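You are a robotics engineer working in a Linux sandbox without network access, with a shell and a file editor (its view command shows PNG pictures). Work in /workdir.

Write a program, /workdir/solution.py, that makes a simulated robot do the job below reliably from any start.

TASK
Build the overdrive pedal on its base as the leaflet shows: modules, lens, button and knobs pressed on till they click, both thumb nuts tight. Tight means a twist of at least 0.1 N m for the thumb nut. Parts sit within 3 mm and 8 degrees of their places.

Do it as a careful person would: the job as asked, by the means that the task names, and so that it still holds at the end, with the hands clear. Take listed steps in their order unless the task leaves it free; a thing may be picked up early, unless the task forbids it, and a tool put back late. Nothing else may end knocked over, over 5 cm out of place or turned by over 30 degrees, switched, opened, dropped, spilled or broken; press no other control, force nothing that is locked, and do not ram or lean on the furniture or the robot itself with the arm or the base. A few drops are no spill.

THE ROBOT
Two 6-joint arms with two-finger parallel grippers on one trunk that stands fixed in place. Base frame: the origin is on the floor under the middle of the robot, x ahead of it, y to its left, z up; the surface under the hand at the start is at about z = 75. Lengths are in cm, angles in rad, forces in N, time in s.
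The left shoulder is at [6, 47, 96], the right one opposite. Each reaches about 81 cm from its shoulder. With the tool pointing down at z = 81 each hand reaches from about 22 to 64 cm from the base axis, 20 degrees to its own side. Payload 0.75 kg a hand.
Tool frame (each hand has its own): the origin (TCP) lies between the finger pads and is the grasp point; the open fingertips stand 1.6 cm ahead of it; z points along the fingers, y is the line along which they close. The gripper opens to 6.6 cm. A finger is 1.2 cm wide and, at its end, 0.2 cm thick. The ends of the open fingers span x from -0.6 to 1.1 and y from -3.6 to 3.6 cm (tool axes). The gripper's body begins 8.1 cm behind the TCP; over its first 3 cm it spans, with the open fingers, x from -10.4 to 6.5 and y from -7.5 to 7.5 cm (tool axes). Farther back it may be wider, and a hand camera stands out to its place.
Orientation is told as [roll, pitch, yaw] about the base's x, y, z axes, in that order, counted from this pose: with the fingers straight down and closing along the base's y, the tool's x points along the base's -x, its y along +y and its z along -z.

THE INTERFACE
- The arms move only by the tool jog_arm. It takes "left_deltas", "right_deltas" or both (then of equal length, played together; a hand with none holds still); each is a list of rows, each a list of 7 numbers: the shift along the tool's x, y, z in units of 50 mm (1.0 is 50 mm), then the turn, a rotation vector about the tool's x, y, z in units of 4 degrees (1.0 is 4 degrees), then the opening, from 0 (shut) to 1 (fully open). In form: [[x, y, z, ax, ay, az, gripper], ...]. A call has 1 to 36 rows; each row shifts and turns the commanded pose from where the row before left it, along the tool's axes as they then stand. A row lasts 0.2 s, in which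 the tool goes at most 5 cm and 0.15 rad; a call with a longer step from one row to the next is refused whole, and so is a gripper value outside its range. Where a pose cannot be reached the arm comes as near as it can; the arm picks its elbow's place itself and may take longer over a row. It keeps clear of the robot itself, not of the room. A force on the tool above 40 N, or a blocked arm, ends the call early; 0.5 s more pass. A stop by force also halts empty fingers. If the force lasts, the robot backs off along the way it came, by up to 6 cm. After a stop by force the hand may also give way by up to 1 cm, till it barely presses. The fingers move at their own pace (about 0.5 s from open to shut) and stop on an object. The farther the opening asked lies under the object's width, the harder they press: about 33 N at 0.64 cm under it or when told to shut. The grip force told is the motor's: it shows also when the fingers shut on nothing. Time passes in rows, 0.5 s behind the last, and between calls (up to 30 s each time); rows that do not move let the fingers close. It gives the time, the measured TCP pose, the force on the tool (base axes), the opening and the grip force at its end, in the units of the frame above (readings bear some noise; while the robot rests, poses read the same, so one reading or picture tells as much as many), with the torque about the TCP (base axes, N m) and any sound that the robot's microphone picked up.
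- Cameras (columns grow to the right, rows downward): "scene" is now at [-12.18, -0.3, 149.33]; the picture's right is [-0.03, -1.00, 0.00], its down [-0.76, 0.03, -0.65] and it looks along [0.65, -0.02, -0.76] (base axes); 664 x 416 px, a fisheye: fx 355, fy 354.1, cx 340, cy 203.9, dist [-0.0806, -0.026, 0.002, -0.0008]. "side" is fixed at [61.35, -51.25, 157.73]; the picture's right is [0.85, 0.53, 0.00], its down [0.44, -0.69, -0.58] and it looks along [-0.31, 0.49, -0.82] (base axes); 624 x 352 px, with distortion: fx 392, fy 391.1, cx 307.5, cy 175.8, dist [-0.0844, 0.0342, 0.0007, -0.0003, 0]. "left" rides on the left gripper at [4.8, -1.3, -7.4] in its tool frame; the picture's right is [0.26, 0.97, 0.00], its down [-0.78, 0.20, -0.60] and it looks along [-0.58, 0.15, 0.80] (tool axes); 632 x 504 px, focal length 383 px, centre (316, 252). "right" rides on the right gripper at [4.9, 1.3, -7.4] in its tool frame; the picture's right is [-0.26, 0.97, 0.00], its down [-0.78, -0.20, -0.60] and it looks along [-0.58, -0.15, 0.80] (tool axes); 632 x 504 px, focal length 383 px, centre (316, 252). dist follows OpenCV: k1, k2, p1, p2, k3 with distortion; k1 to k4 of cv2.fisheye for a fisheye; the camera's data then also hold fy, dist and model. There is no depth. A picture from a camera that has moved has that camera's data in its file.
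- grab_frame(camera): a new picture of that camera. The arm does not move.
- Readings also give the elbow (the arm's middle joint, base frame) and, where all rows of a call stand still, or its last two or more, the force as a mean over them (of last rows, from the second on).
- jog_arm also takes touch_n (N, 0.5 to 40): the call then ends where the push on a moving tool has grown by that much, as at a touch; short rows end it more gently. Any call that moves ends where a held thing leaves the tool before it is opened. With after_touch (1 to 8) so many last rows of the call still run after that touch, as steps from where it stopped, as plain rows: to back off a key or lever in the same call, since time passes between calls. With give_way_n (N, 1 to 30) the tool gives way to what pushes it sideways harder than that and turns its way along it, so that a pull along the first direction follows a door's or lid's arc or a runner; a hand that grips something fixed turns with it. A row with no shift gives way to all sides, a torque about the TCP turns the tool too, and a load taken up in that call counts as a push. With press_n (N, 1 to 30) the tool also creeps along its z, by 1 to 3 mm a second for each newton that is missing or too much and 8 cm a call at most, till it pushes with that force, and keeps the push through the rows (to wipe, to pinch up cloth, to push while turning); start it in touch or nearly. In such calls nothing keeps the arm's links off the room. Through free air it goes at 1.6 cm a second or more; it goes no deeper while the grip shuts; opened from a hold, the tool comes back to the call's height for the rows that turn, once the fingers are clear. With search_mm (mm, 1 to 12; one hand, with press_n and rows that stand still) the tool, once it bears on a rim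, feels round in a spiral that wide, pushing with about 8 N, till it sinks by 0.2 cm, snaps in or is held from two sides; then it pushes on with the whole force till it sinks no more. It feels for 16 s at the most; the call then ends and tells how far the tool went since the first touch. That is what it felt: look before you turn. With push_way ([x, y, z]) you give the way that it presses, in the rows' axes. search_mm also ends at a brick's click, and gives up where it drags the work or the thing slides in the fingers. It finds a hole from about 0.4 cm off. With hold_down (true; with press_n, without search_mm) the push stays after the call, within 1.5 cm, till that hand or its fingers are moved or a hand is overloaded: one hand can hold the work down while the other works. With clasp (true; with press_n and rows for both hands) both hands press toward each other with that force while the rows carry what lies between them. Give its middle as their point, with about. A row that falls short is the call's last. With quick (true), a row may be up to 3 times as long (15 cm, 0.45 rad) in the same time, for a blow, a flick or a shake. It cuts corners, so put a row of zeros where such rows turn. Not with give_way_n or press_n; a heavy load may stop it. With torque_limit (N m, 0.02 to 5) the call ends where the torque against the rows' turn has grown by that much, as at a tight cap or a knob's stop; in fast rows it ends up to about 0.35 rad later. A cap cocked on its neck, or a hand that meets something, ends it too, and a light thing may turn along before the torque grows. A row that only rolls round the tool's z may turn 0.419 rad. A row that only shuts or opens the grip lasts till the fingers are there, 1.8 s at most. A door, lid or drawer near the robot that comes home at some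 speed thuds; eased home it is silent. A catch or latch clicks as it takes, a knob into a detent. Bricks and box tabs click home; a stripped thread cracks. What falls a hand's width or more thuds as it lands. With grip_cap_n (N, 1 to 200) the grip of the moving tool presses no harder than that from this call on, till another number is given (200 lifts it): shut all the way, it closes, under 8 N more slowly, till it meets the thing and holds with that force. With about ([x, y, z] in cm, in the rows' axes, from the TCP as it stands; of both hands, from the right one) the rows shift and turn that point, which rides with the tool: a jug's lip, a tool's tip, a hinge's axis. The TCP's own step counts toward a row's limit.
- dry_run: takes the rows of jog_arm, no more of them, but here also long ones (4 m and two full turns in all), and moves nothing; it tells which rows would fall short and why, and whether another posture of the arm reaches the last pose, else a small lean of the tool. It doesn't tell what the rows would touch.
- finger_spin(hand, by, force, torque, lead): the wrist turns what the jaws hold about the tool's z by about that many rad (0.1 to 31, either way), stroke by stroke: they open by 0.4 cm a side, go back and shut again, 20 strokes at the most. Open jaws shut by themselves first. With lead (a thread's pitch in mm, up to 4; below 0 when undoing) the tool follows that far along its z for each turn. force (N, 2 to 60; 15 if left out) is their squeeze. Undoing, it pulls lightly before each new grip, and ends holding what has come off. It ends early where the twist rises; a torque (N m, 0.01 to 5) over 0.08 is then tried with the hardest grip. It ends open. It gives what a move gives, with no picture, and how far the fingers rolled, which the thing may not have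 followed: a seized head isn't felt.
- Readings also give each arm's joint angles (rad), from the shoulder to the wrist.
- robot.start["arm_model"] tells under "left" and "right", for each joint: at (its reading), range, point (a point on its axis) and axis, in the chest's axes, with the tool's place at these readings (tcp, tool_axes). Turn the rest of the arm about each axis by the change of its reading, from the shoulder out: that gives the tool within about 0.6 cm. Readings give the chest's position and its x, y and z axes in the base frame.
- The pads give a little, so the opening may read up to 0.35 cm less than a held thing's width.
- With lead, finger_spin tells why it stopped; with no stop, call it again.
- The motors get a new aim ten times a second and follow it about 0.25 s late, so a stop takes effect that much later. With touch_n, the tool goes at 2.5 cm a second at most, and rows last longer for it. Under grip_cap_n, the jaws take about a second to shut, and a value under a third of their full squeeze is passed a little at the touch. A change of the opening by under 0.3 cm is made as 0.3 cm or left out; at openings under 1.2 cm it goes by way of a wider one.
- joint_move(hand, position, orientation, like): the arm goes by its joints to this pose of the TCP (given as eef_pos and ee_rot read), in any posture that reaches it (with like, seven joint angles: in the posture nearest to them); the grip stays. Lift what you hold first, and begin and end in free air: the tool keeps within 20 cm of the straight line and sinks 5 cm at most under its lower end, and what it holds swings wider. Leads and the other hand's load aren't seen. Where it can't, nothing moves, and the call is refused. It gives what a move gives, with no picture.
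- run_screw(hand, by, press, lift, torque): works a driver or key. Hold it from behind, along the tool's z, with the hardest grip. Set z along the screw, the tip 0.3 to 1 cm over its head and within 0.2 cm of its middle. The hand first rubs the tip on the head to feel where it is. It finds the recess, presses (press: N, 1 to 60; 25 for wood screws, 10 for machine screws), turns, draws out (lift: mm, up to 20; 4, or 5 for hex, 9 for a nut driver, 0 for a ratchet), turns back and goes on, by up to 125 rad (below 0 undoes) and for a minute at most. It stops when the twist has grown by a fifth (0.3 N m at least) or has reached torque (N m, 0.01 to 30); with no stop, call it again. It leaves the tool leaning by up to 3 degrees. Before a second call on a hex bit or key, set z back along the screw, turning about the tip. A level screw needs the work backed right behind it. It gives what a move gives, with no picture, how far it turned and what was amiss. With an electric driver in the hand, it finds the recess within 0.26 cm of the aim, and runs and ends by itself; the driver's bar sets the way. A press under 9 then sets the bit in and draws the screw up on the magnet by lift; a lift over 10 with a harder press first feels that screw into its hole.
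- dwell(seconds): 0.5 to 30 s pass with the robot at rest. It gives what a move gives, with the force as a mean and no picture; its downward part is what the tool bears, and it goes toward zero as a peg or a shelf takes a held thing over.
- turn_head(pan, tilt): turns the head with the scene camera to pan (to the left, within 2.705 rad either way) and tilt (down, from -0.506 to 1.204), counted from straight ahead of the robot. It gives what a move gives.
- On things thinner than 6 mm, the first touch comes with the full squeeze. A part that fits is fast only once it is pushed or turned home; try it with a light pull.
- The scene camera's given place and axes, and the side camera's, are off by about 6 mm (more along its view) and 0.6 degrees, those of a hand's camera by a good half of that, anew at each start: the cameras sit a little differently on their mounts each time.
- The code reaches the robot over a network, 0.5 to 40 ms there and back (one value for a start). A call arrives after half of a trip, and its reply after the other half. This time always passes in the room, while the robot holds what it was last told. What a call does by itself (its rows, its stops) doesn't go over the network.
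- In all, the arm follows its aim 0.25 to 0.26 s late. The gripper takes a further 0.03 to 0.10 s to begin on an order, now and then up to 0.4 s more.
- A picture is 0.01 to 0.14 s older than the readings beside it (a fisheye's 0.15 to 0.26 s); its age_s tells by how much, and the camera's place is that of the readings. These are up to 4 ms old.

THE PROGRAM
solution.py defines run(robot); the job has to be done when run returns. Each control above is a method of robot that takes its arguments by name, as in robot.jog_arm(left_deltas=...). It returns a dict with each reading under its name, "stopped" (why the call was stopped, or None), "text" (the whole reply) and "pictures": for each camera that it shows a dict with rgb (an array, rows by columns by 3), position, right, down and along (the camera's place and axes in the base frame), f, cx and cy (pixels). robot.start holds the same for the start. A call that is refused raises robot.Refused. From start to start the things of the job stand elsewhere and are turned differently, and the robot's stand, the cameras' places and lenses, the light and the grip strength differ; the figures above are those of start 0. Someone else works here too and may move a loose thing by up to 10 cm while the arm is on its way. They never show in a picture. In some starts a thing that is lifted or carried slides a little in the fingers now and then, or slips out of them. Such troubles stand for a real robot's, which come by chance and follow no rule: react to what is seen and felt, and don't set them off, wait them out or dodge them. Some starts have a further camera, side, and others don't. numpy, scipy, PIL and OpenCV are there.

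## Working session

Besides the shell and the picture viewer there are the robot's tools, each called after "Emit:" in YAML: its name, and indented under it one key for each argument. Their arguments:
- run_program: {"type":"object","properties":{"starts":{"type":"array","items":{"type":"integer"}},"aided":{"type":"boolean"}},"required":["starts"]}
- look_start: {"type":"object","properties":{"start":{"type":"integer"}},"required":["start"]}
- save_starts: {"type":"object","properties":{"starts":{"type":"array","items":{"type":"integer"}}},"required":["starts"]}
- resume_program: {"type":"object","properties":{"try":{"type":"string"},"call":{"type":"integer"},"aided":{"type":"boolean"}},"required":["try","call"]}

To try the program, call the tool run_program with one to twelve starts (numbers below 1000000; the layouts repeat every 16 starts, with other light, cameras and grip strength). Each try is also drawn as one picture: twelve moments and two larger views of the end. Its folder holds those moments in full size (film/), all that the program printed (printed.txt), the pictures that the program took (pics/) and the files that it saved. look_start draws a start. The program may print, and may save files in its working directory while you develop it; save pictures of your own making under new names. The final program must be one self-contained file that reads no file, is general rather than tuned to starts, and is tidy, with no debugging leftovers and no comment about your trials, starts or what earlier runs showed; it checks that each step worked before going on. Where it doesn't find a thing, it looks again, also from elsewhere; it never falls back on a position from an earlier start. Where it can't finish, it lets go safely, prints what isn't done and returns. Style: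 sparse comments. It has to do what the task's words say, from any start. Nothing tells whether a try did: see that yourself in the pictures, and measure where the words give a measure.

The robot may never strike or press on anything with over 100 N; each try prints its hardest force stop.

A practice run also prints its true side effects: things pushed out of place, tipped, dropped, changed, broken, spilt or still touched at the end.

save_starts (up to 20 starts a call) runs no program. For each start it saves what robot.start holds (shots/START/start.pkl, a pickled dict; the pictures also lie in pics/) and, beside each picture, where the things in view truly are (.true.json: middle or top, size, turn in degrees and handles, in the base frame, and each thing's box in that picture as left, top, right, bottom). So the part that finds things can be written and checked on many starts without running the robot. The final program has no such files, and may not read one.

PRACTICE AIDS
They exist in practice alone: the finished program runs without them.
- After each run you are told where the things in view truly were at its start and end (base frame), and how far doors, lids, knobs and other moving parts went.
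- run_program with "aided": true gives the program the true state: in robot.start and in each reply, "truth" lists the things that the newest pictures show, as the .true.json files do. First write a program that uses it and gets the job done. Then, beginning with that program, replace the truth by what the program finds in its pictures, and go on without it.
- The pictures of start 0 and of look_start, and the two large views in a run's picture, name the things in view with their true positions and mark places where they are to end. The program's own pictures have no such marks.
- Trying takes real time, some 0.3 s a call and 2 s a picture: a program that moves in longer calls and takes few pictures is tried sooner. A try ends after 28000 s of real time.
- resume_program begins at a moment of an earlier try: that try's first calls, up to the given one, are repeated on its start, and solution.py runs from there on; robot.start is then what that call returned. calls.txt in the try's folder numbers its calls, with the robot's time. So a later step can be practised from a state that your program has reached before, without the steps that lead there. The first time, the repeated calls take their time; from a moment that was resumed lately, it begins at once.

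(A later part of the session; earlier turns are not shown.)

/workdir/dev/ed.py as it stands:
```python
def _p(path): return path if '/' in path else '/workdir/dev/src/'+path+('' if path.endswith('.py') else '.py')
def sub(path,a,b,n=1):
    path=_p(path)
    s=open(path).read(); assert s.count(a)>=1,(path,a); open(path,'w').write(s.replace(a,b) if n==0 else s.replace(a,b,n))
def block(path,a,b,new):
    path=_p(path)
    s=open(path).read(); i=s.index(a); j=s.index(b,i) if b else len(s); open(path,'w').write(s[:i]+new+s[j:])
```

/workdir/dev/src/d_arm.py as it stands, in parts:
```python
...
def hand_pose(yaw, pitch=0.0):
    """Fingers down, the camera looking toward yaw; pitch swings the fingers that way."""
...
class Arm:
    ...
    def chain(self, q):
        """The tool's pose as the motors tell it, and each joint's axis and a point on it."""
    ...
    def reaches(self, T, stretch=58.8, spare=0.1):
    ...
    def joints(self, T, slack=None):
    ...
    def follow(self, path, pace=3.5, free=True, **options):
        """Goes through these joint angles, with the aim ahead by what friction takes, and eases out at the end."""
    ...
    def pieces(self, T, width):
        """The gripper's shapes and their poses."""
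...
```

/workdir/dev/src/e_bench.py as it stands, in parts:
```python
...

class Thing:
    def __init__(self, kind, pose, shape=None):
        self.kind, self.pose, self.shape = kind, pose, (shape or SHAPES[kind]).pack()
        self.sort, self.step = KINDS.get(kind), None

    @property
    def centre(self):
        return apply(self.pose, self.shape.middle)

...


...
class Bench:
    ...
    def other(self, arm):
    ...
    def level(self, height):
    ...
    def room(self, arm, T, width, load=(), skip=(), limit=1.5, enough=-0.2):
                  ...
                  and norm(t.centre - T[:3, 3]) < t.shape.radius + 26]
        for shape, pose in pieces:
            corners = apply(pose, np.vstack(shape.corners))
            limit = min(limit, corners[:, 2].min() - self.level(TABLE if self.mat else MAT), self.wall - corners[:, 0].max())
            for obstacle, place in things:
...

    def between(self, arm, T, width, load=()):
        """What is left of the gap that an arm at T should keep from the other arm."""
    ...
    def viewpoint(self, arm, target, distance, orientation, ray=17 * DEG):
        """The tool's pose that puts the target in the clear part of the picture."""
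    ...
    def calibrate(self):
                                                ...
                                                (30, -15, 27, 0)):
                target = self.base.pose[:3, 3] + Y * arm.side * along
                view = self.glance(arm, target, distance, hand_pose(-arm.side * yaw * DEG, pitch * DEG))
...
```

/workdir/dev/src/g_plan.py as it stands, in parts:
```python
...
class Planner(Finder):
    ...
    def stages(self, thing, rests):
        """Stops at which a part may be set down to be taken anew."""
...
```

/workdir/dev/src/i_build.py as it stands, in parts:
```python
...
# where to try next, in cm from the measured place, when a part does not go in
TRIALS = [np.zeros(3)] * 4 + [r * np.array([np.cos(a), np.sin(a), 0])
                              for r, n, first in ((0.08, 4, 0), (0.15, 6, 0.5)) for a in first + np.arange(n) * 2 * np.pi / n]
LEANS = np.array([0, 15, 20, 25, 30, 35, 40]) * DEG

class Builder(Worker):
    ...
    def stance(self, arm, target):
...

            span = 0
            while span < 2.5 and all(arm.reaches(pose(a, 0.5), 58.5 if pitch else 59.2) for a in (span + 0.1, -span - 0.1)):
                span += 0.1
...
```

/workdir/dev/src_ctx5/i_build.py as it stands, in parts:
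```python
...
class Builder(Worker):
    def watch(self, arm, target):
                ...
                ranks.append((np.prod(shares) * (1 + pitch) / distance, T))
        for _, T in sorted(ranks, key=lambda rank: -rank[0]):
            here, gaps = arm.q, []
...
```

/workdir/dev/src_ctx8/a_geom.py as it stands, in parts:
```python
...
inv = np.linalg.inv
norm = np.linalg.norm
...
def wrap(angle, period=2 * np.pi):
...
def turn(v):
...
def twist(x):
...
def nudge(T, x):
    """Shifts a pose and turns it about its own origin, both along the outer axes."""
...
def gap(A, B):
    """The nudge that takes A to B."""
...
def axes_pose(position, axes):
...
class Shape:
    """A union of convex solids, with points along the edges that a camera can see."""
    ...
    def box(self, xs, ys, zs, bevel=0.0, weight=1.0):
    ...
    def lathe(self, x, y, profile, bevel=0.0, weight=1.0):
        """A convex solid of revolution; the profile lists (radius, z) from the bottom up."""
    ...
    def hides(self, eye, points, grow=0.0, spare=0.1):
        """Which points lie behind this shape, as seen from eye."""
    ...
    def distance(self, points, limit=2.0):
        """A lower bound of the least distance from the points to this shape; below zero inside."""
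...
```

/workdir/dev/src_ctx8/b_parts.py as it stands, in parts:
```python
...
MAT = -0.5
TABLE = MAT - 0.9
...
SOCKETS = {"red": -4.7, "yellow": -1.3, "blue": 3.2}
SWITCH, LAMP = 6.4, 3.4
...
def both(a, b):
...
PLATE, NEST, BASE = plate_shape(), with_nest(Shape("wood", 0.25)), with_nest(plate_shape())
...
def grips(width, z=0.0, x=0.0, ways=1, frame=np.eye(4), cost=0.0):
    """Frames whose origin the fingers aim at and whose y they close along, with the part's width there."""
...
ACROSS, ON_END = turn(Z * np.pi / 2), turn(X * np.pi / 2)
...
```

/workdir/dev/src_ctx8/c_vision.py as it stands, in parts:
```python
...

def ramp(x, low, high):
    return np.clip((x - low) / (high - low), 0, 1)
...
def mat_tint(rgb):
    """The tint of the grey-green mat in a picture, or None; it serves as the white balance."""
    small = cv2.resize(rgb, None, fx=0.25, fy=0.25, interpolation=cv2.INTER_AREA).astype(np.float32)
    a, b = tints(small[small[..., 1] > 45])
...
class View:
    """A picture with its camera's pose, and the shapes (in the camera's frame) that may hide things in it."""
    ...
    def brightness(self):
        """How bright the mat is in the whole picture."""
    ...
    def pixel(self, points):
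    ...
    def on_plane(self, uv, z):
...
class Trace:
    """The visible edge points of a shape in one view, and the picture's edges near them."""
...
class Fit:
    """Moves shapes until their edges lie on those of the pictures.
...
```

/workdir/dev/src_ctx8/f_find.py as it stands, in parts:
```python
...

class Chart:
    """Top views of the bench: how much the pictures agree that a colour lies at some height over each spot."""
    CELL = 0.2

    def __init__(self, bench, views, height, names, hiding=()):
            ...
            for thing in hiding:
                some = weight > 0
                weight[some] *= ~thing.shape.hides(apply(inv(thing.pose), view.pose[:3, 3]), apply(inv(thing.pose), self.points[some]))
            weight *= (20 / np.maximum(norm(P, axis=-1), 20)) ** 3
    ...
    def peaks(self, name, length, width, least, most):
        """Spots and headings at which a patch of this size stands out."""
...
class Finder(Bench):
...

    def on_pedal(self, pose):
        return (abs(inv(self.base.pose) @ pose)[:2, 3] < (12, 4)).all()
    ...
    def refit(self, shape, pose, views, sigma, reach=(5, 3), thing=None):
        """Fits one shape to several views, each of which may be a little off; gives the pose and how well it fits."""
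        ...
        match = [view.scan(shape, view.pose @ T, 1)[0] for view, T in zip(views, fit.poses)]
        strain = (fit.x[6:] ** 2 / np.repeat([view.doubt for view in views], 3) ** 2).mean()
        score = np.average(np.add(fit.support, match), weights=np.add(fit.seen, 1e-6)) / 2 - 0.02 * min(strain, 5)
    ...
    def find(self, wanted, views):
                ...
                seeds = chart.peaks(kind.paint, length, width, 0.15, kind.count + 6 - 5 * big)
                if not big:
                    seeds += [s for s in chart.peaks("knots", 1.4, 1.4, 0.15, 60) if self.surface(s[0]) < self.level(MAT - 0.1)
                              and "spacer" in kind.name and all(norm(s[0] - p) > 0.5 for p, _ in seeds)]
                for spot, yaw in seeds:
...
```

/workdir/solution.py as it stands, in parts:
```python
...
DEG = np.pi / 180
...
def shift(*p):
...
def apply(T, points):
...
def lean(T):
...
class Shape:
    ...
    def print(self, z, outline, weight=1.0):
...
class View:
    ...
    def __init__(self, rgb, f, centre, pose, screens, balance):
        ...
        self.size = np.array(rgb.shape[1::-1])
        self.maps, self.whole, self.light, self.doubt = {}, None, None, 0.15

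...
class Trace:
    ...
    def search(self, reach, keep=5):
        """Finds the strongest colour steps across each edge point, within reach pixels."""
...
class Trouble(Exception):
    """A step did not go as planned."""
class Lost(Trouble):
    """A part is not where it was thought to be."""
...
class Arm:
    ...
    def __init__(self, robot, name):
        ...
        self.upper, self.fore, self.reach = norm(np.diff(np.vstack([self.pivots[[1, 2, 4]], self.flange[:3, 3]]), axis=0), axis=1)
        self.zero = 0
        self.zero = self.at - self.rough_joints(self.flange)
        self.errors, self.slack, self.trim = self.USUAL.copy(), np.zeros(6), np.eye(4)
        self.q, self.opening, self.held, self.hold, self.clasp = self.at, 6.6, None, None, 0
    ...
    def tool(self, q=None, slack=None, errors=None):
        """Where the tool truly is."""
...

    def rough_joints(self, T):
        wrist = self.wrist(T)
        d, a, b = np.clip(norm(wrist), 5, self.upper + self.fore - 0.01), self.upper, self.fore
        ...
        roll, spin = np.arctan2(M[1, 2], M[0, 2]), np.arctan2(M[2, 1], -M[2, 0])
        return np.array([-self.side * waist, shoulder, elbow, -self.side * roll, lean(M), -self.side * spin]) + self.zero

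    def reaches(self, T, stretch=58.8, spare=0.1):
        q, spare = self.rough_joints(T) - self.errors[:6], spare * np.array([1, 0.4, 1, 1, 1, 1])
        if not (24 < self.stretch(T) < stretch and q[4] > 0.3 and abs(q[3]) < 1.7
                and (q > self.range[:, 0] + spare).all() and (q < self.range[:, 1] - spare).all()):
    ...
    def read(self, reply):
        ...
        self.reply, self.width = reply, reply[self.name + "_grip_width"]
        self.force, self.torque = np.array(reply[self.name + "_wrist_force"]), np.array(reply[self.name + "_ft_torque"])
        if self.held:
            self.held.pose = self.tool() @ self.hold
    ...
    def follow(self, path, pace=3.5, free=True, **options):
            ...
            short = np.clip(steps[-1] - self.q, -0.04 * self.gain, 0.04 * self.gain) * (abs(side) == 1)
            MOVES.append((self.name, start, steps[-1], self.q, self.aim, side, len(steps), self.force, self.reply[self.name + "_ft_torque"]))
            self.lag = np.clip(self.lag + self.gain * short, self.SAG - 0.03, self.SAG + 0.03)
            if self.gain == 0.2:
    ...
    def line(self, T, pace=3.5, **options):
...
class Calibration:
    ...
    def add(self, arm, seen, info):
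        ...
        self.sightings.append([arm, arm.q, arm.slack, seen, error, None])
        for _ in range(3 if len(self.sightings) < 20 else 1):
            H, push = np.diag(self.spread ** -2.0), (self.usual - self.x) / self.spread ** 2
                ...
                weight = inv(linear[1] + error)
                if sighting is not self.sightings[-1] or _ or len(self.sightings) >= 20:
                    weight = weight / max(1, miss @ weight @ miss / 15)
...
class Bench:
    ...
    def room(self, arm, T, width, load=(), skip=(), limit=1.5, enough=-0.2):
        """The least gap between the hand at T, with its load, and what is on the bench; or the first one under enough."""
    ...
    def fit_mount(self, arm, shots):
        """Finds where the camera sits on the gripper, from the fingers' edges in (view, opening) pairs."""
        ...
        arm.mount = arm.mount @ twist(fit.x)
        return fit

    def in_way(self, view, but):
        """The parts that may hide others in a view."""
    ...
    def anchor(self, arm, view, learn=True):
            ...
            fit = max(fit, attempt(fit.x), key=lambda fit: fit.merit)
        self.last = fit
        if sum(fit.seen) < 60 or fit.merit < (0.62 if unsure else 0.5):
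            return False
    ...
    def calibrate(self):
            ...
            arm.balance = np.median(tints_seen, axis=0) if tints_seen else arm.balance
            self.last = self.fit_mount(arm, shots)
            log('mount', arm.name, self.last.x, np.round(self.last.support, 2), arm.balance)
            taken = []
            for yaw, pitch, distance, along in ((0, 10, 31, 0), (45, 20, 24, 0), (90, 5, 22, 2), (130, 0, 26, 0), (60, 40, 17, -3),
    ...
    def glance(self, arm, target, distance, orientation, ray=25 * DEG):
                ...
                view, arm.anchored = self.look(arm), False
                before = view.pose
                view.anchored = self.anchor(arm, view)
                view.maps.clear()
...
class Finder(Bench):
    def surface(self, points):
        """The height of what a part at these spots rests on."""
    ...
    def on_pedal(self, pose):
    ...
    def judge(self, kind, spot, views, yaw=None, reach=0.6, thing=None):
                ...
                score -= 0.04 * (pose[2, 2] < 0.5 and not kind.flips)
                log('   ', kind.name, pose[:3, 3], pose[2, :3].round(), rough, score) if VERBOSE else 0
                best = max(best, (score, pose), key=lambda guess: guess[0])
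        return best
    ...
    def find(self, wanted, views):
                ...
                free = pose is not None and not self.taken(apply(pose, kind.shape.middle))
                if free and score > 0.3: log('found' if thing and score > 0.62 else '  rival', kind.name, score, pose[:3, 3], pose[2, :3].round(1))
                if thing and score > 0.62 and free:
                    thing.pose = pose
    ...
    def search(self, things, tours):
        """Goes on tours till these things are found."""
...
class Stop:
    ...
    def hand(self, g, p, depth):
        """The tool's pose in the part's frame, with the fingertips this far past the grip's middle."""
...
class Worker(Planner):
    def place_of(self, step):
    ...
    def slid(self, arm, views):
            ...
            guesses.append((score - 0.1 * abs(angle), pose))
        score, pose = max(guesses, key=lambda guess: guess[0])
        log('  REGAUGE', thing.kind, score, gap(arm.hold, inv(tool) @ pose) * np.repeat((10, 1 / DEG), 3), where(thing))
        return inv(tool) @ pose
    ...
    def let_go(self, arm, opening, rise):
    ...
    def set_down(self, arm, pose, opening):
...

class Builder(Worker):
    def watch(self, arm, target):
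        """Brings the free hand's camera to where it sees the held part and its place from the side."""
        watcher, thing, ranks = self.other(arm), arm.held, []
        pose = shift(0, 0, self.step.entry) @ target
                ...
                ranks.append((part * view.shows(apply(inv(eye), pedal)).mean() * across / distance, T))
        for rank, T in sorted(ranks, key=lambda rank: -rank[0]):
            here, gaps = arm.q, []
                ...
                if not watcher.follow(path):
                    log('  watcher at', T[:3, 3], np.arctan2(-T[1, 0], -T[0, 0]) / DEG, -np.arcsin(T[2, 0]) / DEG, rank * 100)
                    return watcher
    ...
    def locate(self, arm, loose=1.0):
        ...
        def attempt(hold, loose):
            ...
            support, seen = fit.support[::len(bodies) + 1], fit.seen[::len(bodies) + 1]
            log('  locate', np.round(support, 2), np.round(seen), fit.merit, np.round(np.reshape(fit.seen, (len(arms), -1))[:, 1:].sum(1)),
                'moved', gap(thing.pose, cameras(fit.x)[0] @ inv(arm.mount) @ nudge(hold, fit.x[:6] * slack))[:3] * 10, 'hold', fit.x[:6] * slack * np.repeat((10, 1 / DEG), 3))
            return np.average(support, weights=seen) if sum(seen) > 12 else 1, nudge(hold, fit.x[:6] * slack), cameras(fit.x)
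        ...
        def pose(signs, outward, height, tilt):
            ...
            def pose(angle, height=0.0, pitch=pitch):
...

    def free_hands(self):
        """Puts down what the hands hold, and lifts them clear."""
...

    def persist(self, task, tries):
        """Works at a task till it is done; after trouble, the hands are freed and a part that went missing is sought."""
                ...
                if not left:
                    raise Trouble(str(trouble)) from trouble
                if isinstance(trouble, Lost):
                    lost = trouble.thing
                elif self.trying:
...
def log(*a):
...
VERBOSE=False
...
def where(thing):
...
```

```bash
cd /workdir; cp -r dev/src dev/src_ctx9
cd dev; cat > /tmp/e1.py <<'E'
from ed import *
sub('d_arm','''        self.zero = 0
        self.zero = self.at - self.rough_joints(self.flange)
''','''        self.zero = self.at - self.geometric(self.flange)
''')
sub('d_arm','''    def rough_joints(self, T):
        wrist''','''    def geometric(self, T):
        """The joint angles of an ideal arm whose tool is at T."""
        wrist''')
sub('d_arm','''lean(M), -self.side * spin]) + self.zero
''','''lean(M), -self.side * spin])

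    def rough_joints(self, T):
        return self.geometric(T) + self.zero
''')
sub('d_arm','''self.reply[self.name + "_ft_torque"]))
            self.lag''','''self.reply[self.name + "_ft_torque"]))  # dev
            self.lag''')
sub('d_arm','''        self.force, self.torque = np.array(reply[self.name + "_wrist_force"]), np.array(reply[self.name + "_ft_torque"])
''','''        self.force = np.array(reply[self.name + "_wrist_force"])
        self.torque = np.array(reply[self.name + "_ft_torque"])  # dev
''')
sub('d_arm','''        for _ in range(3 if len(self.sightings) < 20 else 1):''','''        few = len(self.sightings) < 20
        for sweep in range(3 if few else 1):''')
sub('d_arm','''if sighting is not self.sightings[-1] or _ or len(self.sightings) >= 20:''','''if sweep or not few or sighting is not self.sightings[-1]:''')
sub('e_bench','''        return fit

    def in_way''','''        log('mount', arm.name, fit.x, np.round(fit.support, 2), arm.balance)

    def in_way''')
sub('e_bench','''            self.last = self.fit_mount(arm, shots)
            log('mount', arm.name, self.last.x, np.round(self.last.support, 2), arm.balance)
''','''            self.fit_mount(arm, shots)
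''')
sub('e_bench','        self.last = fit\n','        self.last = fit  # dev\n')
sub('e_bench','                before = view.pose\n','                before = view.pose  # dev\n')
sub('c_vision','self.maps, self.whole, self.light, self.doubt = {}, None, None, 0.15','self.maps, self.whole, self.light = {}, None, None\n        self.doubt, self.anchored = 0.15, False')
sub('f_find','''                log('   ', kind.name, pose[:3, 3], pose[2, :3].round(), rough, score) if VERBOSE else 0
''','')
sub('f_find',"pose[2, :3].round(1))\n","pose[2, :3].round(1))  # dev\n")
sub('h_work','''        score, pose = max(guesses, key=lambda guess: guess[0])
        log('  REGAUGE', thing.kind, score, gap''','''        pose = max(guesses, key=lambda guess: guess[0])[1]
        log('  REGAUGE', thing.kind, max(g[0] for g in guesses), gap''')
sub('i_build','''1:].sum(1)),
                'moved', ''','''1:].sum(1)), 'moved', ''')
sub('i_build','''        for rank, T in sorted(ranks, key=lambda rank: -rank[0]):''','''        for _, T in sorted(ranks, key=lambda rank: -rank[0]):''')
sub('i_build',''' / DEG, rank * 100)''',''' / DEG)''')
sub('i_build','''class Builder(Worker):
''','''class Builder(Worker):
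    step = move = watcher = None

''')
block('i_build','    def free_hands(self):','    def persist(','''    def put_back(self, arm):
        """Returns the held part to a free spot; where the way is barred, it is laid down under the hand."""
        move, thing = self.move, arm.held
        low = self.place_of(self.step)[2, 3] + self.step.rise - thing.pose[2, 3]
        if self.on_pedal(thing.pose) and low > 0:
            arm.line(shift(0, 0, low) @ arm.tool(), 0.5, free=False)
        spot = (move.target, move.release) if self.on_pedal(move.source) else (move.source, move.opening)
        for _ in range(3):
            try:
                return self.set_down(arm, *spot)
            except Trouble:
                if not arm.held:
                    raise
        corners = apply(thing.pose, np.vstack(thing.shape.corners))
        height = (corners[:, 2] - self.surface(corners)).min()
        arm.line(shift(0, 0, -height) @ arm.tool(), 0.4, free=False, touch_n=20)
        self.let_go(arm, move.opening, 4)
        raise Lost(thing)

    def free_hands(self):
        """Puts down what the hands hold, and lifts them clear."""
        for arm in self.arms:
            if arm.held:
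                self.put_back(arm)
            elif self.room(arm, arm.tool(), arm.width) < 1:
                self.let_go(arm, max(arm.opening, arm.width), 3)

''')
sub('i_build','''                    raise Trouble(str(trouble)) from trouble
''','''                    raise Trouble(str(trouble)) from trouble
                print(f"Trying again, as {trouble}.")
''')
E
PYTHONPATH=. python /tmp/e1.py
cat > final.py <<'E'
import glob,re,ast,sys
src=''.join(open(f).read() for f in sorted(glob.glob('/workdir/dev/src/*.py')))
out=''.join(l for l in src.splitlines(True) if not (l.lstrip().startswith('log(') or l.rstrip().endswith('# dev')))
tree=ast.parse(out)
for w in ('log(np','describe','where(thing','MOVES','VERBOSE','traceback','self.last','truth','open(','pickle'):
    if re.search(r'(?<![.\w])'+re.escape(w),out): print('LEFT:',w)
open(sys.argv[1] if len(sys.argv)>1 else '/workdir/solution.py','w').write(out);print(len(out.splitlines()),'lines')
E
python final.py /tmp/fin.py; awk 'length>120{print FILENAME":"FNR": "$0}' src/*.py | grep -v "log('\|# dev" | sed 's/^src\///; s/\.py//' 
```

```text
2108 lines
a_geom:12: PAINTS = ["metal", "black", "white", "cream", "chrome", "wood", "brass", "yellow", "orange", "red", "green", "blue", "navy"]
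a_geom:174:         """Edge points, their directions, outward directions (zero for creases), weights and paints, as seen from eye."""
b_parts:48:     s.lathe(SWITCH, 0, [(0.58, 1.56), (0.58, 2.86), (0.47, 2.98)]).lathe(SWITCH, 0, [(0.45, 2.98), (0.45, 3.68), (0.35, 3.78)])
b_parts:65:     return Shape(paint).lathe(0, 0, [(0.605, -h / 2), (0.605, h / 2)], 0.03).hole(0, 0, h / 2, 0.28).hole(0, 0, -h / 2, 0.28, -1)
b_parts:70:     s.print(0.85, [(-0.14, 0.58), (0.12, 0.58), (0.4, -0.28), (0.69, 0.58), (0.95, 0.58), (0.53, -0.6), (0.27, -0.6), (-0.14, 0.58)], 2)
b_parts:71:     s.print(0.85, [(-1.45, -0.42), (-1.07, -0.62), (-0.75, -0.45), (-0.63, 0), (-0.73, 0.45), (-1.08, 0.61), (-1.42, 0.48),
b_parts:73:     return s.box((2.1, 2.4), (0.3, 0.95), (-0.32, 0.32), 0.2, 0.3).box((2.1, 2.4), (-0.95, -0.3), (-0.32, 0.32), 0.2, 0.3)
b_parts:126:         self.same = [turn(Z * 2 * np.pi * i / spins) @ turn(X * np.pi * flip) for flip in range(1 + flips) for i in range(spins)]
b_parts:129:             R = max((turn(np.cross(Z, R[:3, 2]) * a * DEG) @ R for a in range(-12, 13, 2)), key=lambda R: apply(R, corners)[:, 2].min())
b_parts:151:     *(Kind(paint + " module", 1, grips(2.0) + grips(1.2, frame=ACROSS, cost=1) + grips(1.4, frame=ON_END, cost=1), 0.5, 2, True)
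c_vision:50:         rgb = cv2.resize(self.rgb[low[1]:high[1], low[0]:high[0]], None, fx=1 / shrink, fy=1 / shrink, interpolation=cv2.INTER_AREA)
c_vision:51:         part = View(rgb, self.f / shrink, (self.centre - low + 0.5) / shrink - 0.5, self.pose, self.screens, self.balance)
c_vision:93:             return 6 * (cv2.GaussianBlur(norm(edges, axis=2), (0, 0), blur) - norm(cv2.GaussianBlur(edges, (0, 0), blur), axis=2))
c_vision:96:             return np.stack([a - self.balance[0] - 0.15, b - self.balance[1] - 0.05, smooth.max(2) / (self.whole or self).brightness()])
c_vision:101:             return ramp(colour, 0.6 * least, 1.4 * least) * ramp(abs(wrap(hue - centre, 360)), 1.5 * leeway, 0.7 * leeway)
c_vision:183:         return best, shift(*self.on_plane(self.pixel(apply(inv(self.pose), centre)) + spot - radius, centre[2]) - centre) @ pose
c_vision:238:         strength = np.where((b > a) & (b >= c), contrast ** 2 / (1 + contrast ** 2) * (1 + 0.25 * np.log1p(contrast)), 0)
c_vision:277:             self.traces = [Trace(view, shape, T, hiding(view) + [(s, U, 0) for (v, s), U in zip(terms, poses) if v is view and U is not T])
d_arm:44:         self.upper, self.fore, self.reach = norm(np.diff(np.vstack([self.pivots[[1, 2, 4]], self.flange[:3, 3]]), axis=0), axis=1)
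d_arm:52:         self.mount = inv(self.chain(self.q)[0]) @ axes_pose(picture["position"], [picture[k] for k in ("right", "down", "along")])
d_arm:160:             n = int(6 * max(norm(moves[:, :3], axis=1).max() / pace, norm(moves[:, 3:], axis=1).max() / min(0.11, pace / 4))) + 1
d_arm:172:         self.slack = slack if len(path) > 1 or abs(self.q - start).max() > 0.1 else np.clip(self.slack + (self.q - start) / self.PLAY, -1, 1)
e_bench:42:         """The least gap between the hand at T, with its load, and what is on the bench; or the first one under enough."""
e_bench:45:         things = [(t.shape, t.pose) for t in self.things if t.pose is not None and t not in skip and t not in (arm.held, other.held)
e_bench:49:             limit = min(limit, corners[:, 2].min() - self.level(TABLE if self.mat else MAT), self.wall - corners[:, 0].max())
e_bench:67:             gaps += [shape.distance(apply(inv(pose), bones), 10) - 8] + [apart(shape, pose, b, B, 5) - 3 for b, B in theirs]
e_bench:96:         ends = [(way[0][:3, 3], self.room(arm, way[0], width, load, zones if way[1:] else (), enough=-9) - 0.1) for way in (out, into)]
e_bench:103:                     need = min(margin, *(min(room + 0.7 * d, max(room, -0.1) + 0.12 * d) for p, room in ends for d in [norm(P[:3, 3] - p)]))
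e_bench:104:                     if self.room(arm, P, width, load, skip, 1.0, need) < need or self.between(arm, P, width, load) < least:
e_bench:183:                 fit = Fit([(view, BASE)], lambda d: [inv(view.pose) @ nudge(T, d)], [1.5] * 3 + [0.06] * 3, (10, 6, 4, 3))
e_bench:236:                 x = x + np.linalg.solve(J.T @ J + np.eye(6), J.T @ np.tile(np.subtract(spot, radius) / 3, len(corners)) - x)
e_bench:291:             for yaw, pitch, distance, along in ((0, 10, 31, 0), (45, 20, 24, 0), (90, 5, 22, 2), (130, 0, 26, 0), (60, 40, 17, -3),
e_bench:292:                                                 (20, 30, 19, 3), (0, 0, 16, 5), (-45, 0, 24, 2), (-90, 0, 20, 3), (75, 15, 15, 5),
f_find:6: TOURS = [[(-12, 3, 30), (-8, 14, 0), (-8, 25, 10), (-8, 37, 0), (5, 38, 0), (5, 30, 40), (5, 22, 0), (6, 12, 50), (3, 25, 90)],
f_find:7:          [(-17, 2, 60), (-17, 14, 30), (-17, 26, 0), (-14, 40, -30), (0, 44, -40), (11, 36, -50), (12, 26, 70), (12, 14, -30),
f_find:17:         self.grid = np.stack(np.meshgrid(np.arange(-24, 18, self.CELL), np.arange(-52, 52, self.CELL), [0], indexing="ij"), -1)[:, :, 0]
f_find:28:                 weight[some] *= ~thing.shape.hides(apply(inv(thing.pose), view.pose[:3, 3]), apply(inv(thing.pose), self.points[some]))
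f_find:40:             out = np.maximum(abs(u * np.cos(yaw) + v * np.sin(yaw)) - length / 2, abs(v * np.cos(yaw) - u * np.sin(yaw)) - width / 2)
f_find:97:             return [inv(view.pose) @ shift(*x[6 + 3 * i:9 + 3 * i]) @ nudge(pose, x[:6]) for i, view in enumerate(views)]
f_find:99:         fit = Fit([(view, shape) for view in views], place, np.r_[sigma, np.repeat([view.doubt for view in views], 3)], reach,
f_find:144:                     seeds += [s for s in chart.peaks("knots", 1.4, 1.4, 0.15, 60) if self.surface(s[0]) < self.level(MAT - 0.1)
f_find:158:         views = [self.glance(arm, apply(self.base.pose, np.array([-y * arm.side, x, 0])), 26, hand_pose(-arm.side * yaw * DEG, -15 * DEG))
f_find:196:             if not self.taken(spot) and (self.surface(spot + 1.2 * np.array([X, Y, -X, -Y])) > self.level(MAT - 0.1)).all():
g_plan:14:         floor = apply(pose, np.vstack(kind.shape.corners))[:, 2].min() + (kind.rim if kind.big or bench.on_pedal(pose) else 0.22)
g_plan:29:                 cost = ((np.arccos(np.clip(-T[:, 2, 2], -1, 1)) / ((20 if seated else 45) * DEG)) ** 2 + extra * (0.5 + seated)
g_plan:51:         skip = [self.thing] + [t for t in self.bench.things if t.kind == "low clutter" and (self.kind.big or t.holds(self.pose[:3, 3], 0))]
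g_plan:54:             cost += toll + 20 * max(arm.rough_joints(T)[1] - 1.07, 0) + 2 * sum(other is arm and norm(gap(P, T) * (1, 1, 1, 8, 8, 8)) < 3 for other, P in self.bench.failed)
g_plan:55:             if found and cost >= found[0] or not all(arm.reaches(shift(0, 0, up) @ T, 59.2, 0.15) for up in (0, self.rise)):
g_plan:119:         for x, y in itertools.product(np.arange(-2.5, 12, 1.0), np.arange(-21, 21.1, 1.5)) if on_mat else itertools.product((-1, 1), range(-9, 10, 3)):
g_plan:122:                 free = min(t.shape.distance(apply(inv(t.pose), p + [(0, 0, 0.2), (0, 0, 1.2)]), 7) for t in others) - radius
g_plan:137:                 toll = 3 + 1.5 * (floor == TABLE) + 2 * (kind.round and rest[2, 2] ** 2 < 0.5) + 0.15 * max(norm(spot - self.base.centre) - 18, 0)
g_plan:138:                 stops += [Stop(self, thing, shift(*spot) @ turn(Z * yaw) @ rest, 1.5, toll=toll) for yaw in np.arange(0, period - 0.01, np.pi / 6)]
g_plan:142:         """The next move toward a part's place: straight there, to where it can be taken better, or of what is in its way."""
g_plan:154:                 spots = [stop for stop in self.stages(other, other.sort.rests) if norm(stop.pose[:3, 3] - thing.centre) > 6 + thing.shape.radius]
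h_work:17:          *(Step(paint + " module", x, BOARD_Z + 0.16, BOARD_Z + 0.46, "board", halt=0.1) for paint, x in SOCKETS.items()),
h_work:38:         pose, score = self.refit(kind.shape, pose, [cut], [0.3, 0.3, 0.03, 0.005, 0.005, 1e-4 if upright else 0.1], thing=thing)
i_build:7:                               for r, n, first in ((0.08, 4, 0), (0.15, 6, 0.5)) for a in first + np.arange(n) * 2 * np.pi / n]
i_build:21:         for yaw, pitch, distance in itertools.product(np.arange(-40, 141, 15) * DEG, (20 * DEG, 35 * DEG), (17, 21, 26)):
i_build:25:                 screens = [(shape, inv(eye) @ P, 0.2) for shape, P in watcher.pieces(T, 6.6)[1:] + arm.pieces(hand, arm.width)]
i_build:62:                 moves = {owner: self.base.pose @ twist(y * play) @ pedal for owner, y in zip(free, x.reshape(-1, 6)[1 + len(arms):])}
i_build:71:             return np.average(support, weights=seen) if sum(seen) > 12 else 1, nudge(hold, fit.x[:6] * slack), cameras(fit.x)
i_build:89:         """Tries to lower the held part over its pins, allowing for earlier misses; yields whenever it is past their tips."""
i_build:107:         """Tries to set a box into its frame: one corner goes in first and is drawn to the walls, then the box is levelled."""
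i_build:116:             return shift(*corner + outward * ways.sum(0) + Z * height) @ tipped @ shift(*-corner) @ target @ inv(arm.hold)
i_build:118:         corners = [signs for signs in itertools.product((1, -1), repeat=2) if arm.reaches(pose(signs, 0, entry, 0.3), 59.5)]
i_build:135:             if thing.pose[2, 3] - target[2, 3] < entry - 0.05 and lean(inv(target) @ thing.pose) < 0.12 / size.max() + 0.03:
i_build:139:         """Lets the held part down along its guides, to a height over its place; where it sticks, it is eased to and fro."""
i_build:190:             while span < 2.5 and all(arm.reaches(pose(a, 0.5), 58.5 if pitch else 59.2) for a in (span + 0.1, -span - 0.1)):
i_build:207:                 return arm.follow([arm.joints(pose(a, height)) for a in np.linspace(first, last, 12)[1:]], 4 * pace, False, **options)
i_build:336:         """Works at a task till it is done; after trouble, the hands are freed and a part that went missing is sought."""
```

```bash
cd /workdir/dev; cat > /tmp/e2.py <<'E'
from ed import *
A,B,C,D,Eb,F,G,H,I='a_geom b_parts c_vision d_arm e_bench f_find g_plan h_work i_build'.split()
sub(A,'"brass", "yellow", "orange", "red"','"brass",\n          "yellow", "orange", "red"')
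sub(A,'Edge points, their directions, outward directions (zero for creases), weights and paints, as seen from eye.','Edge points as seen from eye, their directions, outward directions (zero for creases), weights and paints.')
sub(B,'(0.47, 2.98)]).lathe(SWITCH','(0.47, 2.98)])\n    s.lathe(SWITCH')
sub(B,'''    return Shape(paint).lathe(0, 0, [(0.605, -h / 2), (0.605, h / 2)], 0.03).hole''','''    s = Shape(paint).lathe(0, 0, [(0.605, -h / 2), (0.605, h / 2)], 0.03)
    return s.hole''')
sub(B,'(0.95, 0.58), (0.53, -0.6), (0.27','(0.95, 0.58), (0.53, -0.6),\n                   (0.27')
sub(B,'(-1.08, 0.61), (-1.42, 0.48),\n                   (-1.52','(-1.08, 0.61),\n                   (-1.42, 0.48), (-1.52')
sub(B,'''    return s.box((2.1, 2.4), (0.3, 0.95), (-0.32, 0.32), 0.2, 0.3).box((2.1, 2.4), (-0.95, -0.3), (-0.32, 0.32), 0.2, 0.3)''','''    for ys in both(0.3, 0.95):
        s.box((2.1, 2.4), ys, (-0.32, 0.32), 0.2, 0.3)
    return s''')
sub(B,'turn(X * np.pi * flip) for flip','turn(X * np.pi * flip)\n                     for flip')
sub(B,'range(-12, 13, 2)), key=','range(-12, 13, 2)),\n                    key=')
sub(B,'grips(1.4, frame=ON_END, cost=1), 0.5, 2, True)\n      for paint','grips(1.4, frame=ON_END, cost=1),\n           rim=0.5, spins=2, flips=True) for paint')
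sub(C,'''        rgb = cv2.resize(self.rgb[low[1]:high[1], low[0]:high[0]], None, fx=1 / shrink, fy=1 / shrink, interpolation=cv2.INTER_AREA)
        part = View(rgb, self.f / shrink, (self.centre - low + 0.5) / shrink - 0.5, self.pose, self.screens, self.balance)
''','''        rgb = shrunk(self.rgb[low[1]:high[1], low[0]:high[0]], shrink)
        centre = (self.centre - low + 0.5) / shrink - 0.5
        part = View(rgb, self.f / shrink, centre, self.pose, self.screens, self.balance)
''')
sub(C,'def ramp(','''def shrunk(image, factor):
    return cv2.resize(image, None, fx=1 / factor, fy=1 / factor, interpolation=cv2.INTER_AREA)


def ramp(''')
sub(C,'cv2.resize(rgb, None, fx=0.25, fy=0.25, interpolation=cv2.INTER_AREA)','shrunk(rgb, 4)')
sub(C,'''            return 6 * (cv2.GaussianBlur(norm(edges, axis=2), (0, 0), blur) - norm(cv2.GaussianBlur(edges, (0, 0), blur), axis=2))
''','''            aligned = norm(cv2.GaussianBlur(edges, (0, 0), blur), axis=2)
            return 6 * (cv2.GaussianBlur(norm(edges, axis=2), (0, 0), blur) - aligned)
''')
sub(C,'''            return np.stack([a - self.balance[0] - 0.15, b - self.balance[1] - 0.05, smooth.max(2) / (self.whole or self).brightness()])
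''','''            bright = smooth.max(2) / (self.whole or self).brightness()
            return np.stack([a - self.balance[0] - 0.15, b - self.balance[1] - 0.05, bright])
''')
sub(C,'''            return ramp(colour, 0.6 * least, 1.4 * least) * ramp(abs(wrap(hue - centre, 360)), 1.5 * leeway, 0.7 * leeway)
''','''            off = abs(wrap(hue - centre, 360))
            return ramp(colour, 0.6 * least, 1.4 * least) * ramp(off, 1.5 * leeway, 0.7 * leeway)
''')
sub(C,'''        return best, shift(*self.on_plane(self.pixel(apply(inv(self.pose), centre)) + spot - radius, centre[2]) - centre) @ pose
''','''        uv = self.pixel(apply(inv(self.pose), centre)) + spot - radius
        return best, shift(*self.on_plane(uv, centre[2]) - centre) @ pose
''')
sub(C,'''        strength = np.where((b > a) & (b >= c), contrast ** 2 / (1 + contrast ** 2) * (1 + 0.25 * np.log1p(contrast)), 0)
''','''        peak = (b > a) & (b >= c)
        strength = np.where(peak, contrast ** 2 / (1 + contrast ** 2) * (1 + 0.25 * np.log1p(contrast)), 0)
''')
sub(C,'''            self.traces = [Trace(view, shape, T, hiding(view) + [(s, U, 0) for (v, s), U in zip(terms, poses) if v is view and U is not T])
                           .search(width) for (view, shape), T in zip(terms, poses)]
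''','''            self.traces = []
            for (view, shape), T in zip(terms, poses):
                others = [(s, U, 0) for (v, s), U in zip(terms, poses) if v is view and U is not T]
                self.traces.append(Trace(view, shape, T, hiding(view) + others).search(width))
''')
sub(D,'''        self.upper, self.fore, self.reach = norm(np.diff(np.vstack([self.pivots[[1, 2, 4]], self.flange[:3, 3]]), axis=0), axis=1)
''','''        links = np.diff(np.vstack([self.pivots[[1, 2, 4]], self.flange[:3, 3]]), axis=0)
        self.upper, self.fore, self.reach = norm(links, axis=1)
''')
sub(D,'''        self.mount = inv(self.chain(self.q)[0]) @ axes_pose(picture["position"], [picture[k] for k in ("right", "down", "along")])
''','''        camera = axes_pose(picture["position"], [picture[key] for key in ("right", "down", "along")])
        self.mount = inv(self.chain(self.q)[0]) @ camera
''')
sub(D,'''            n = int(6 * max(norm(moves[:, :3], axis=1).max() / pace, norm(moves[:, 3:], axis=1).max() / min(0.11, pace / 4))) + 1
''','''            length, angle = norm(moves[:, :3], axis=1).max(), norm(moves[:, 3:], axis=1).max()
            n = int(6 * max(length / pace, angle / min(0.11, pace / 4))) + 1
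''')
sub(D,'''        self.slack = slack if len(path) > 1 or abs(self.q - start).max() > 0.1 else np.clip(self.slack + (self.q - start) / self.PLAY, -1, 1)
''','''        small = len(path) == 1 and abs(self.q - start).max() <= 0.1
        self.slack = np.clip(self.slack + (self.q - start) / self.PLAY, -1, 1) if small else slack
''')
sub(Eb,'The least gap between the hand at T, with its load, and what is on the bench; or the first one under enough.','The least gap between the loaded hand at T and what is on the bench, or the first one under enough.')
sub(Eb,'''for t in self.things if t.pose is not None and t not in skip and t not in (arm.held, other.held)
                  and norm''','''for t in self.things if t.pose is not None and t not in skip
                  and t not in (arm.held, other.held) and norm''')
sub(Eb,'''        for shape, pose in pieces:
            corners = apply(pose, np.vstack(shape.corners))
            limit = min(limit, corners[:, 2].min() - self.level(TABLE if self.mat else MAT), self.wall''','''        floor = self.level(TABLE if self.mat else MAT)
        for shape, pose in pieces:
            corners = apply(pose, np.vstack(shape.corners))
            limit = min(limit, corners[:, 2].min() - floor, self.wall''')
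sub(Eb,'''            gaps += [shape.distance(apply(inv(pose), bones), 10) - 8] + [apart''','''            gaps.append(shape.distance(apply(inv(pose), bones), 10) - 8)
            gaps += [apart''')
sub(Eb,'''enough=-9) - 0.1) for way in (out, into)]
''','''enough=-9) - 0.1)
                for way in (out, into)]

        def needed(P):
            reach = [(room, norm(P[:3, 3] - end)) for end, room in ends]
            return min(margin, *(min(room + 0.7 * d, max(room, -0.1) + 0.12 * d) for room, d in reach))
''')
sub(Eb,'''                    need = min(margin, *(min(room + 0.7 * d, max(room, -0.1) + 0.12 * d) for p, room in ends for d in [norm(P[:3, 3] - p)]))
                    if self.room(arm, P, width, load, skip, 1.0, need) < need or self.between(arm, P, width, load) < least:
                        return False
''','''                    need = needed(P)
                    if self.room(arm, P, width, load, skip, 1.0, need) < need:
                        return False
                    if self.between(arm, P, width, load) < least:
                        return False
''')
sub(Eb,'''                fit = Fit([(view, BASE)], lambda d: [inv(view.pose) @ nudge(T, d)], [1.5] * 3 + [0.06] * 3, (10, 6, 4, 3))''','''                sigma = [1.5] * 3 + [0.06] * 3
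                fit = Fit([(view, BASE)], lambda d: [inv(view.pose) @ nudge(T, d)], sigma, (10, 6, 4, 3))''')
sub(Eb,'''                x = x + np.linalg.solve(J.T @ J + np.eye(6), J.T @ np.tile(np.subtract(spot, radius) / 3, len(corners)) - x)''','''                miss = np.tile(np.subtract(spot, radius) / 3, len(corners))
                x = x + np.linalg.solve(J.T @ J + np.eye(6), J.T @ miss - x)''')
block(Eb,'            for yaw, pitch, distance, along in ((0, 10','                target = self.base','            for yaw, pitch, distance, along in STATIONS:\n')
sub(Eb,'class Thing:','''# views of the pedal for the calibration: the hand's yaw and pitch, its distance, and the aim along the pedal
STATIONS = [(0, 10, 31, 0), (45, 20, 24, 0), (90, 5, 22, 2), (130, 0, 26, 0), (60, 40, 17, -3), (20, 30, 19, 3),
            (0, 0, 16, 5), (-45, 0, 24, 2), (-90, 0, 20, 3), (75, 15, 15, 5), (30, -15, 27, 0)]


class Thing:''')
block(F,'TOURS = ','\n\nclass Chart','''TOURS = [[(-12, 3, 30), (-8, 14, 0), (-8, 25, 10), (-8, 37, 0), (5, 38, 0), (5, 30, 40), (5, 22, 0), (6, 12, 50),
          (3, 25, 90)],
         [(-17, 2, 60), (-17, 14, 30), (-17, 26, 0), (-14, 40, -30), (0, 44, -40), (11, 36, -50), (12, 26, 70),
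          (12, 14, -30), (10, 3, 30), (0, 4, 70), (-3, 14, -60)]]
''')
sub(F,'''        self.grid = np.stack(np.meshgrid(np.arange(-24, 18, self.CELL), np.arange(-52, 52, self.CELL), [0], indexing="ij"), -1)[:, :, 0]''','''        xs, ys = np.arange(-24, 18, self.CELL), np.arange(-52, 52, self.CELL)
        self.grid = np.stack(np.meshgrid(xs, ys, [0], indexing="ij"), -1)[:, :, 0]''')
sub(F,'''                some = weight > 0
                weight[some] *= ~thing.shape.hides(apply(inv(thing.pose), view.pose[:3, 3]), apply(inv(thing.pose), self.points[some]))''','''                some, inner = weight > 0, inv(thing.pose)
                weight[some] *= ~thing.shape.hides(apply(inner, view.pose[:3, 3]), apply(inner, self.points[some]))''')
sub(F,'''            out = np.maximum(abs(u * np.cos(yaw) + v * np.sin(yaw)) - length / 2, abs(v * np.cos(yaw) - u * np.sin(yaw)) - width / 2)''','''            cos, sin = np.cos(yaw), np.sin(yaw)
            out = np.maximum(abs(u * cos + v * sin) - length / 2, abs(v * cos - u * sin) - width / 2)''')
sub(F,'''nudge(pose, x[:6]) for i, view in enumerate(views)]

        fit = Fit([(view, shape) for view in views], place, np.r_[sigma, np.repeat([view.doubt for view in views], 3)], reach,''','''nudge(pose, x[:6])
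                    for i, view in enumerate(views)]

        doubts = np.repeat([view.doubt for view in views], 3)
        fit = Fit([(view, shape) for view in views], place, np.r_[sigma, doubts], reach,''')
sub(F,'(fit.x[6:] ** 2 / np.repeat([view.doubt for view in views], 3) ** 2)','(fit.x[6:] ** 2 / doubts ** 2)')
sub(F,'''                if not big:
                    seeds += [s for s in chart.peaks("knots", 1.4, 1.4, 0.15, 60) if self.surface(s[0]) < self.level(MAT - 0.1)
                              and "spacer" in kind.name and all(norm(s[0] - p) > 0.5 for p, _ in seeds)]''','''                if "spacer" in kind.name:
                    seeds += [(spot, yaw) for spot, yaw in chart.peaks("knots", 1.4, 1.4, 0.15, 60)
                              if not self.on_mat(spot) and all(norm(spot - p) > 0.5 for p, _ in seeds)]''')
sub(F,'''    def on_pedal(''','''    def on_mat(self, points):
        return (self.surface(points) > self.level(MAT - 0.1)).all()

    def on_pedal(''')
sub(F,'''(self.surface(spot + 1.2 * np.array([X, Y, -X, -Y])) > self.level(MAT - 0.1)).all():''','''self.on_mat(spot + 1.2 * np.array([X, Y, -X, -Y])):''')
sub(F,'''26, hand_pose(-arm.side * yaw * DEG, -15 * DEG))
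                 for x, y, yaw in spots]''','''26,
                             hand_pose(-arm.side * yaw * DEG, -15 * DEG)) for x, y, yaw in spots]''')
sub(G,'''        floor = apply(pose, np.vstack(kind.shape.corners))[:, 2].min() + (kind.rim if kind.big or bench.on_pedal(pose) else 0.22)''','''        rim = kind.rim if kind.big or bench.on_pedal(pose) else 0.22
        floor = apply(pose, np.vstack(kind.shape.corners))[:, 2].min() + rim''')
sub(G,'''                cost = ((np.arccos(np.clip(-T[:, 2, 2], -1, 1)) / ((20 if seated else 45) * DEG)) ** 2 + extra * (0.5 + seated)
                        + 0.3 * (1 - facing) ** 2 + 0.3 * np.maximum(stretch - 57, 0) ** 2''','''                tilt = np.arccos(np.clip(-T[:, 2, 2], -1, 1)) / ((20 if seated else 45) * DEG)
                cost = (tilt ** 2 + extra * (0.5 + seated) + 0.3 * (1 - facing) ** 2
                        + 0.3 * np.maximum(stretch - 57, 0) ** 2''')
sub(G,'''for t in self.bench.things if t.kind == "low clutter" and''','''for t in self.bench.things
                               if t.kind == "low clutter" and''')
sub(G,'''            cost += toll + 20 * max(arm.rough_joints(T)[1] - 1.07, 0) + 2 * sum(other is arm and norm(gap(P, T) * (1, 1, 1, 8, 8, 8)) < 3 for other, P in self.bench.failed)
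            if found and cost >= found[0] or not all(arm.reaches(shift(0, 0, up) @ T, 59.2, 0.15) for up in (0, self.rise)):
                continue
''','''            failures = sum(other is arm and norm(gap(P, T) * (1, 1, 1, 8, 8, 8)) < 3 for other, P in self.bench.failed)
            cost += toll + 20 * max(arm.rough_joints(T)[1] - 1.07, 0) + 2 * failures
            if found and cost >= found[0]:
                continue
            if not all(arm.reaches(shift(0, 0, up) @ T, 59.2, 0.15) for up in (0, self.rise)):
                continue
''')
sub(G,'''        for x, y in itertools.product(np.arange(-2.5, 12, 1.0), np.arange(-21, 21.1, 1.5)) if on_mat else itertools.product((-1, 1), range(-9, 10, 3)):
''','''        grid = (np.arange(-2.5, 12, 1.0), np.arange(-21, 21.1, 1.5)) if on_mat else ((-1, 1), range(-9, 10, 3))
        for x, y in itertools.product(*grid):
''')
sub(G,'''                free = min(t.shape.distance(apply(inv(t.pose), p + [(0, 0, 0.2), (0, 0, 1.2)]), 7) for t in others) - radius''','''                probes = p + [(0, 0, 0.2), (0, 0, 1.2)]
                free = min(t.shape.distance(apply(inv(t.pose), probes), 7) for t in others) - radius''')
sub(G,'''rest[2, 2] ** 2 < 0.5) + 0.15 * max(norm(spot - self.base.centre) - 18, 0)''','''rest[2, 2] ** 2 < 0.5)
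                toll += 0.15 * max(norm(spot - self.base.centre) - 18, 0)''')
sub(G,'''1.5, toll=toll) for yaw''','''1.5, toll=toll)
                          for yaw''')
sub(G,"The next move toward a part's place: straight there, to where it can be taken better, or of what is in its way.","The next move toward a part's place: straight there, to a better grip, or of what is in its way.")
sub(G,'''self.stages(other, other.sort.rests) if norm''','''self.stages(other, other.sort.rests)
                         if norm''')
sub(H,'''"board", halt=0.1) for paint, x in SOCKETS.items()),''','''"board", halt=0.1)
           for paint, x in SOCKETS.items()),''')
sub(H,'''        pose, score = self.refit(kind.shape, pose, [cut], [0.3, 0.3, 0.03, 0.005, 0.005, 1e-4 if upright else 0.1], thing=thing)''','''        sigma = [0.3, 0.3, 0.03, 0.005, 0.005, 1e-4 if upright else 0.1]
        pose, score = self.refit(kind.shape, pose, [cut], sigma, thing=thing)''')
sub(I,'''np.sin(a), 0])
                              for r, n, first in ((0.08, 4, 0), (0.15, 6, 0.5)) for a''','''np.sin(a), 0])
                              for r, n, first in ((0.08, 4, 0), (0.15, 6, 0.5))
                              for a''')
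sub(I,'''itertools.product(np.arange(-40, 141, 15) * DEG, (20 * DEG, 35 * DEG), (17, 21, 26)):
            T = self.viewpoint(watcher, centre, distance, hand_pose(-watcher.side * yaw, pitch), 25 * DEG)''','''itertools.product(range(-40, 141, 15), (20, 35), (17, 21, 26)):
            T = self.viewpoint(watcher, centre, distance, hand_pose(-watcher.side * yaw * DEG, pitch * DEG), 25 * DEG)''')
sub(I,'''                screens = [(shape, inv(eye) @ P, 0.2) for shape, P in watcher.pieces(T, 6.6)[1:] + arm.pieces(hand, arm.width)]''','''                pieces = watcher.pieces(T, 6.6)[1:] + arm.pieces(hand, arm.width)
                screens = [(shape, inv(eye) @ P, 0.2) for shape, P in pieces]''')
sub(I,'''twist(y * play) @ pedal for owner''','''twist(y * play) @ pedal
                         for owner''')
sub(I,'''            return np.average(support, weights=seen) if sum(seen) > 12 else 1, nudge''','''            merit = np.average(support, weights=seen) if sum(seen) > 12 else 1
            return merit, nudge''')
sub(I,"Tries to lower the held part over its pins, allowing for earlier misses; yields whenever it is past their tips.","Lowers the held part over its pins, allowing for its misses; yields whenever it is past their tips.")
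sub(I,"Tries to set a box into its frame: one corner goes in first and is drawn to the walls, then the box is levelled.","Sets a box into its frame, one corner first and drawn to the walls; yields whenever it is in.")
sub(I,'''            return shift(*corner + outward * ways.sum(0) + Z * height) @ tipped @ shift(*-corner) @ target @ inv(arm.hold)

        corners = [signs for signs in itertools.product((1, -1), repeat=2) if arm''','''            there = corner + outward * ways.sum(0) + Z * height
            return shift(*there) @ tipped @ shift(*-corner) @ target @ inv(arm.hold)

        corners = [signs for signs in itertools.product((1, -1), repeat=2)
                   if arm''')
sub(I,'''            if thing.pose[2, 3] - target[2, 3] < entry - 0.05 and lean(inv(target) @ thing.pose) < 0.12 / size.max() + 0.03:''','''            upright = lean(inv(target) @ thing.pose) < 0.12 / size.max() + 0.03
            if upright and thing.pose[2, 3] - target[2, 3] < entry - 0.05:''')
sub(I,"Lets the held part down along its guides, to a height over its place; where it sticks, it is eased to and fro.","Lets the held part down its guides, to a height over its place; where it sticks, it is eased to and fro.")
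sub(I,'''            span = 0
            while span < 2.5 and all(arm.reaches(pose(a, 0.5), 58.5 if pitch else 59.2) for''','''            span, stretch = 0, 58.5 if pitch else 59.2
            while span < 2.5 and all(arm.reaches(pose(a, 0.5), stretch) for''')
sub(I,'''                return arm.follow([arm.joints(pose(a, height)) for a in np.linspace(first, last, 12)[1:]], 4 * pace, False, **options)''','''                path = [arm.joints(pose(a, height)) for a in np.linspace(first, last, 12)[1:]]
                return arm.follow(path, 4 * pace, free=False, **options)''')
sub(I,"Works at a task till it is done; after trouble, the hands are freed and a part that went missing is sought.","Works at a task till it is done; after trouble, the hands are freed and a missing part is sought.")
E
PYTHONPATH=. python /tmp/e2.py; python final.py /tmp/fin.py; awk 'length>120{print FNR": "$0}' /tmp/fin.py
python - <<'E'
import ast,re,builtins,symtable
s=open('/tmp/fin.py').read();t=ast.parse(s)
# unused defs / attributes / locals, undefined globals
names=re.findall(r'\w+',s)
from collections import Counter
c=Counter(names)
for n in ast.walk(t):
    if isinstance(n,(ast.FunctionDef,ast.ClassDef)) and c[n.name]==1: print('unused def',n.name)
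    if isinstance(n,ast.Name) and isinstance(n.ctx,ast.Store) and c[n.id]==1: print('unused name',n.id)
st={n.attr for n in ast.walk(t) if isinstance(n,ast.Attribute) and isinstance(n.ctx,ast.Store)};ld={n.attr for n in ast.walk(t) if isinstance(n,ast.Attribute) and isinstance(n.ctx,ast.Load)}
print('attrs never read',st-ld)
for f in ast.walk(t):
    if isinstance(f,ast.FunctionDef):
        S={n.id for n in ast.walk(f) if isinstance(n,ast.Name) and isinstance(n.ctx,ast.Store)}|{a.arg for a in f.args.args};Ld={n.id for n in ast.walk(f) if isinstance(n,ast.Name) and isinstance(n.ctx,ast.Load)}
        if S-Ld-{'_','self'}: print(f.name,S-Ld-{'_','self'})
top=symtable.symtable(s,'x','exec');g={x.get_name() for x in top.get_symbols() if x.is_assigned() or x.is_imported() or x.is_namespace()}
def w(tb):
    for x in tb.get_symbols():
        if x.is_global() and x.get_name() not in g and not hasattr(builtins,x.get_name()): print('undefined',x.get_name(),tb.get_name())
    for ch in tb.get_children(): w(ch)
w(top)
E
```

```text
2175 lines
attrs never read set()
```

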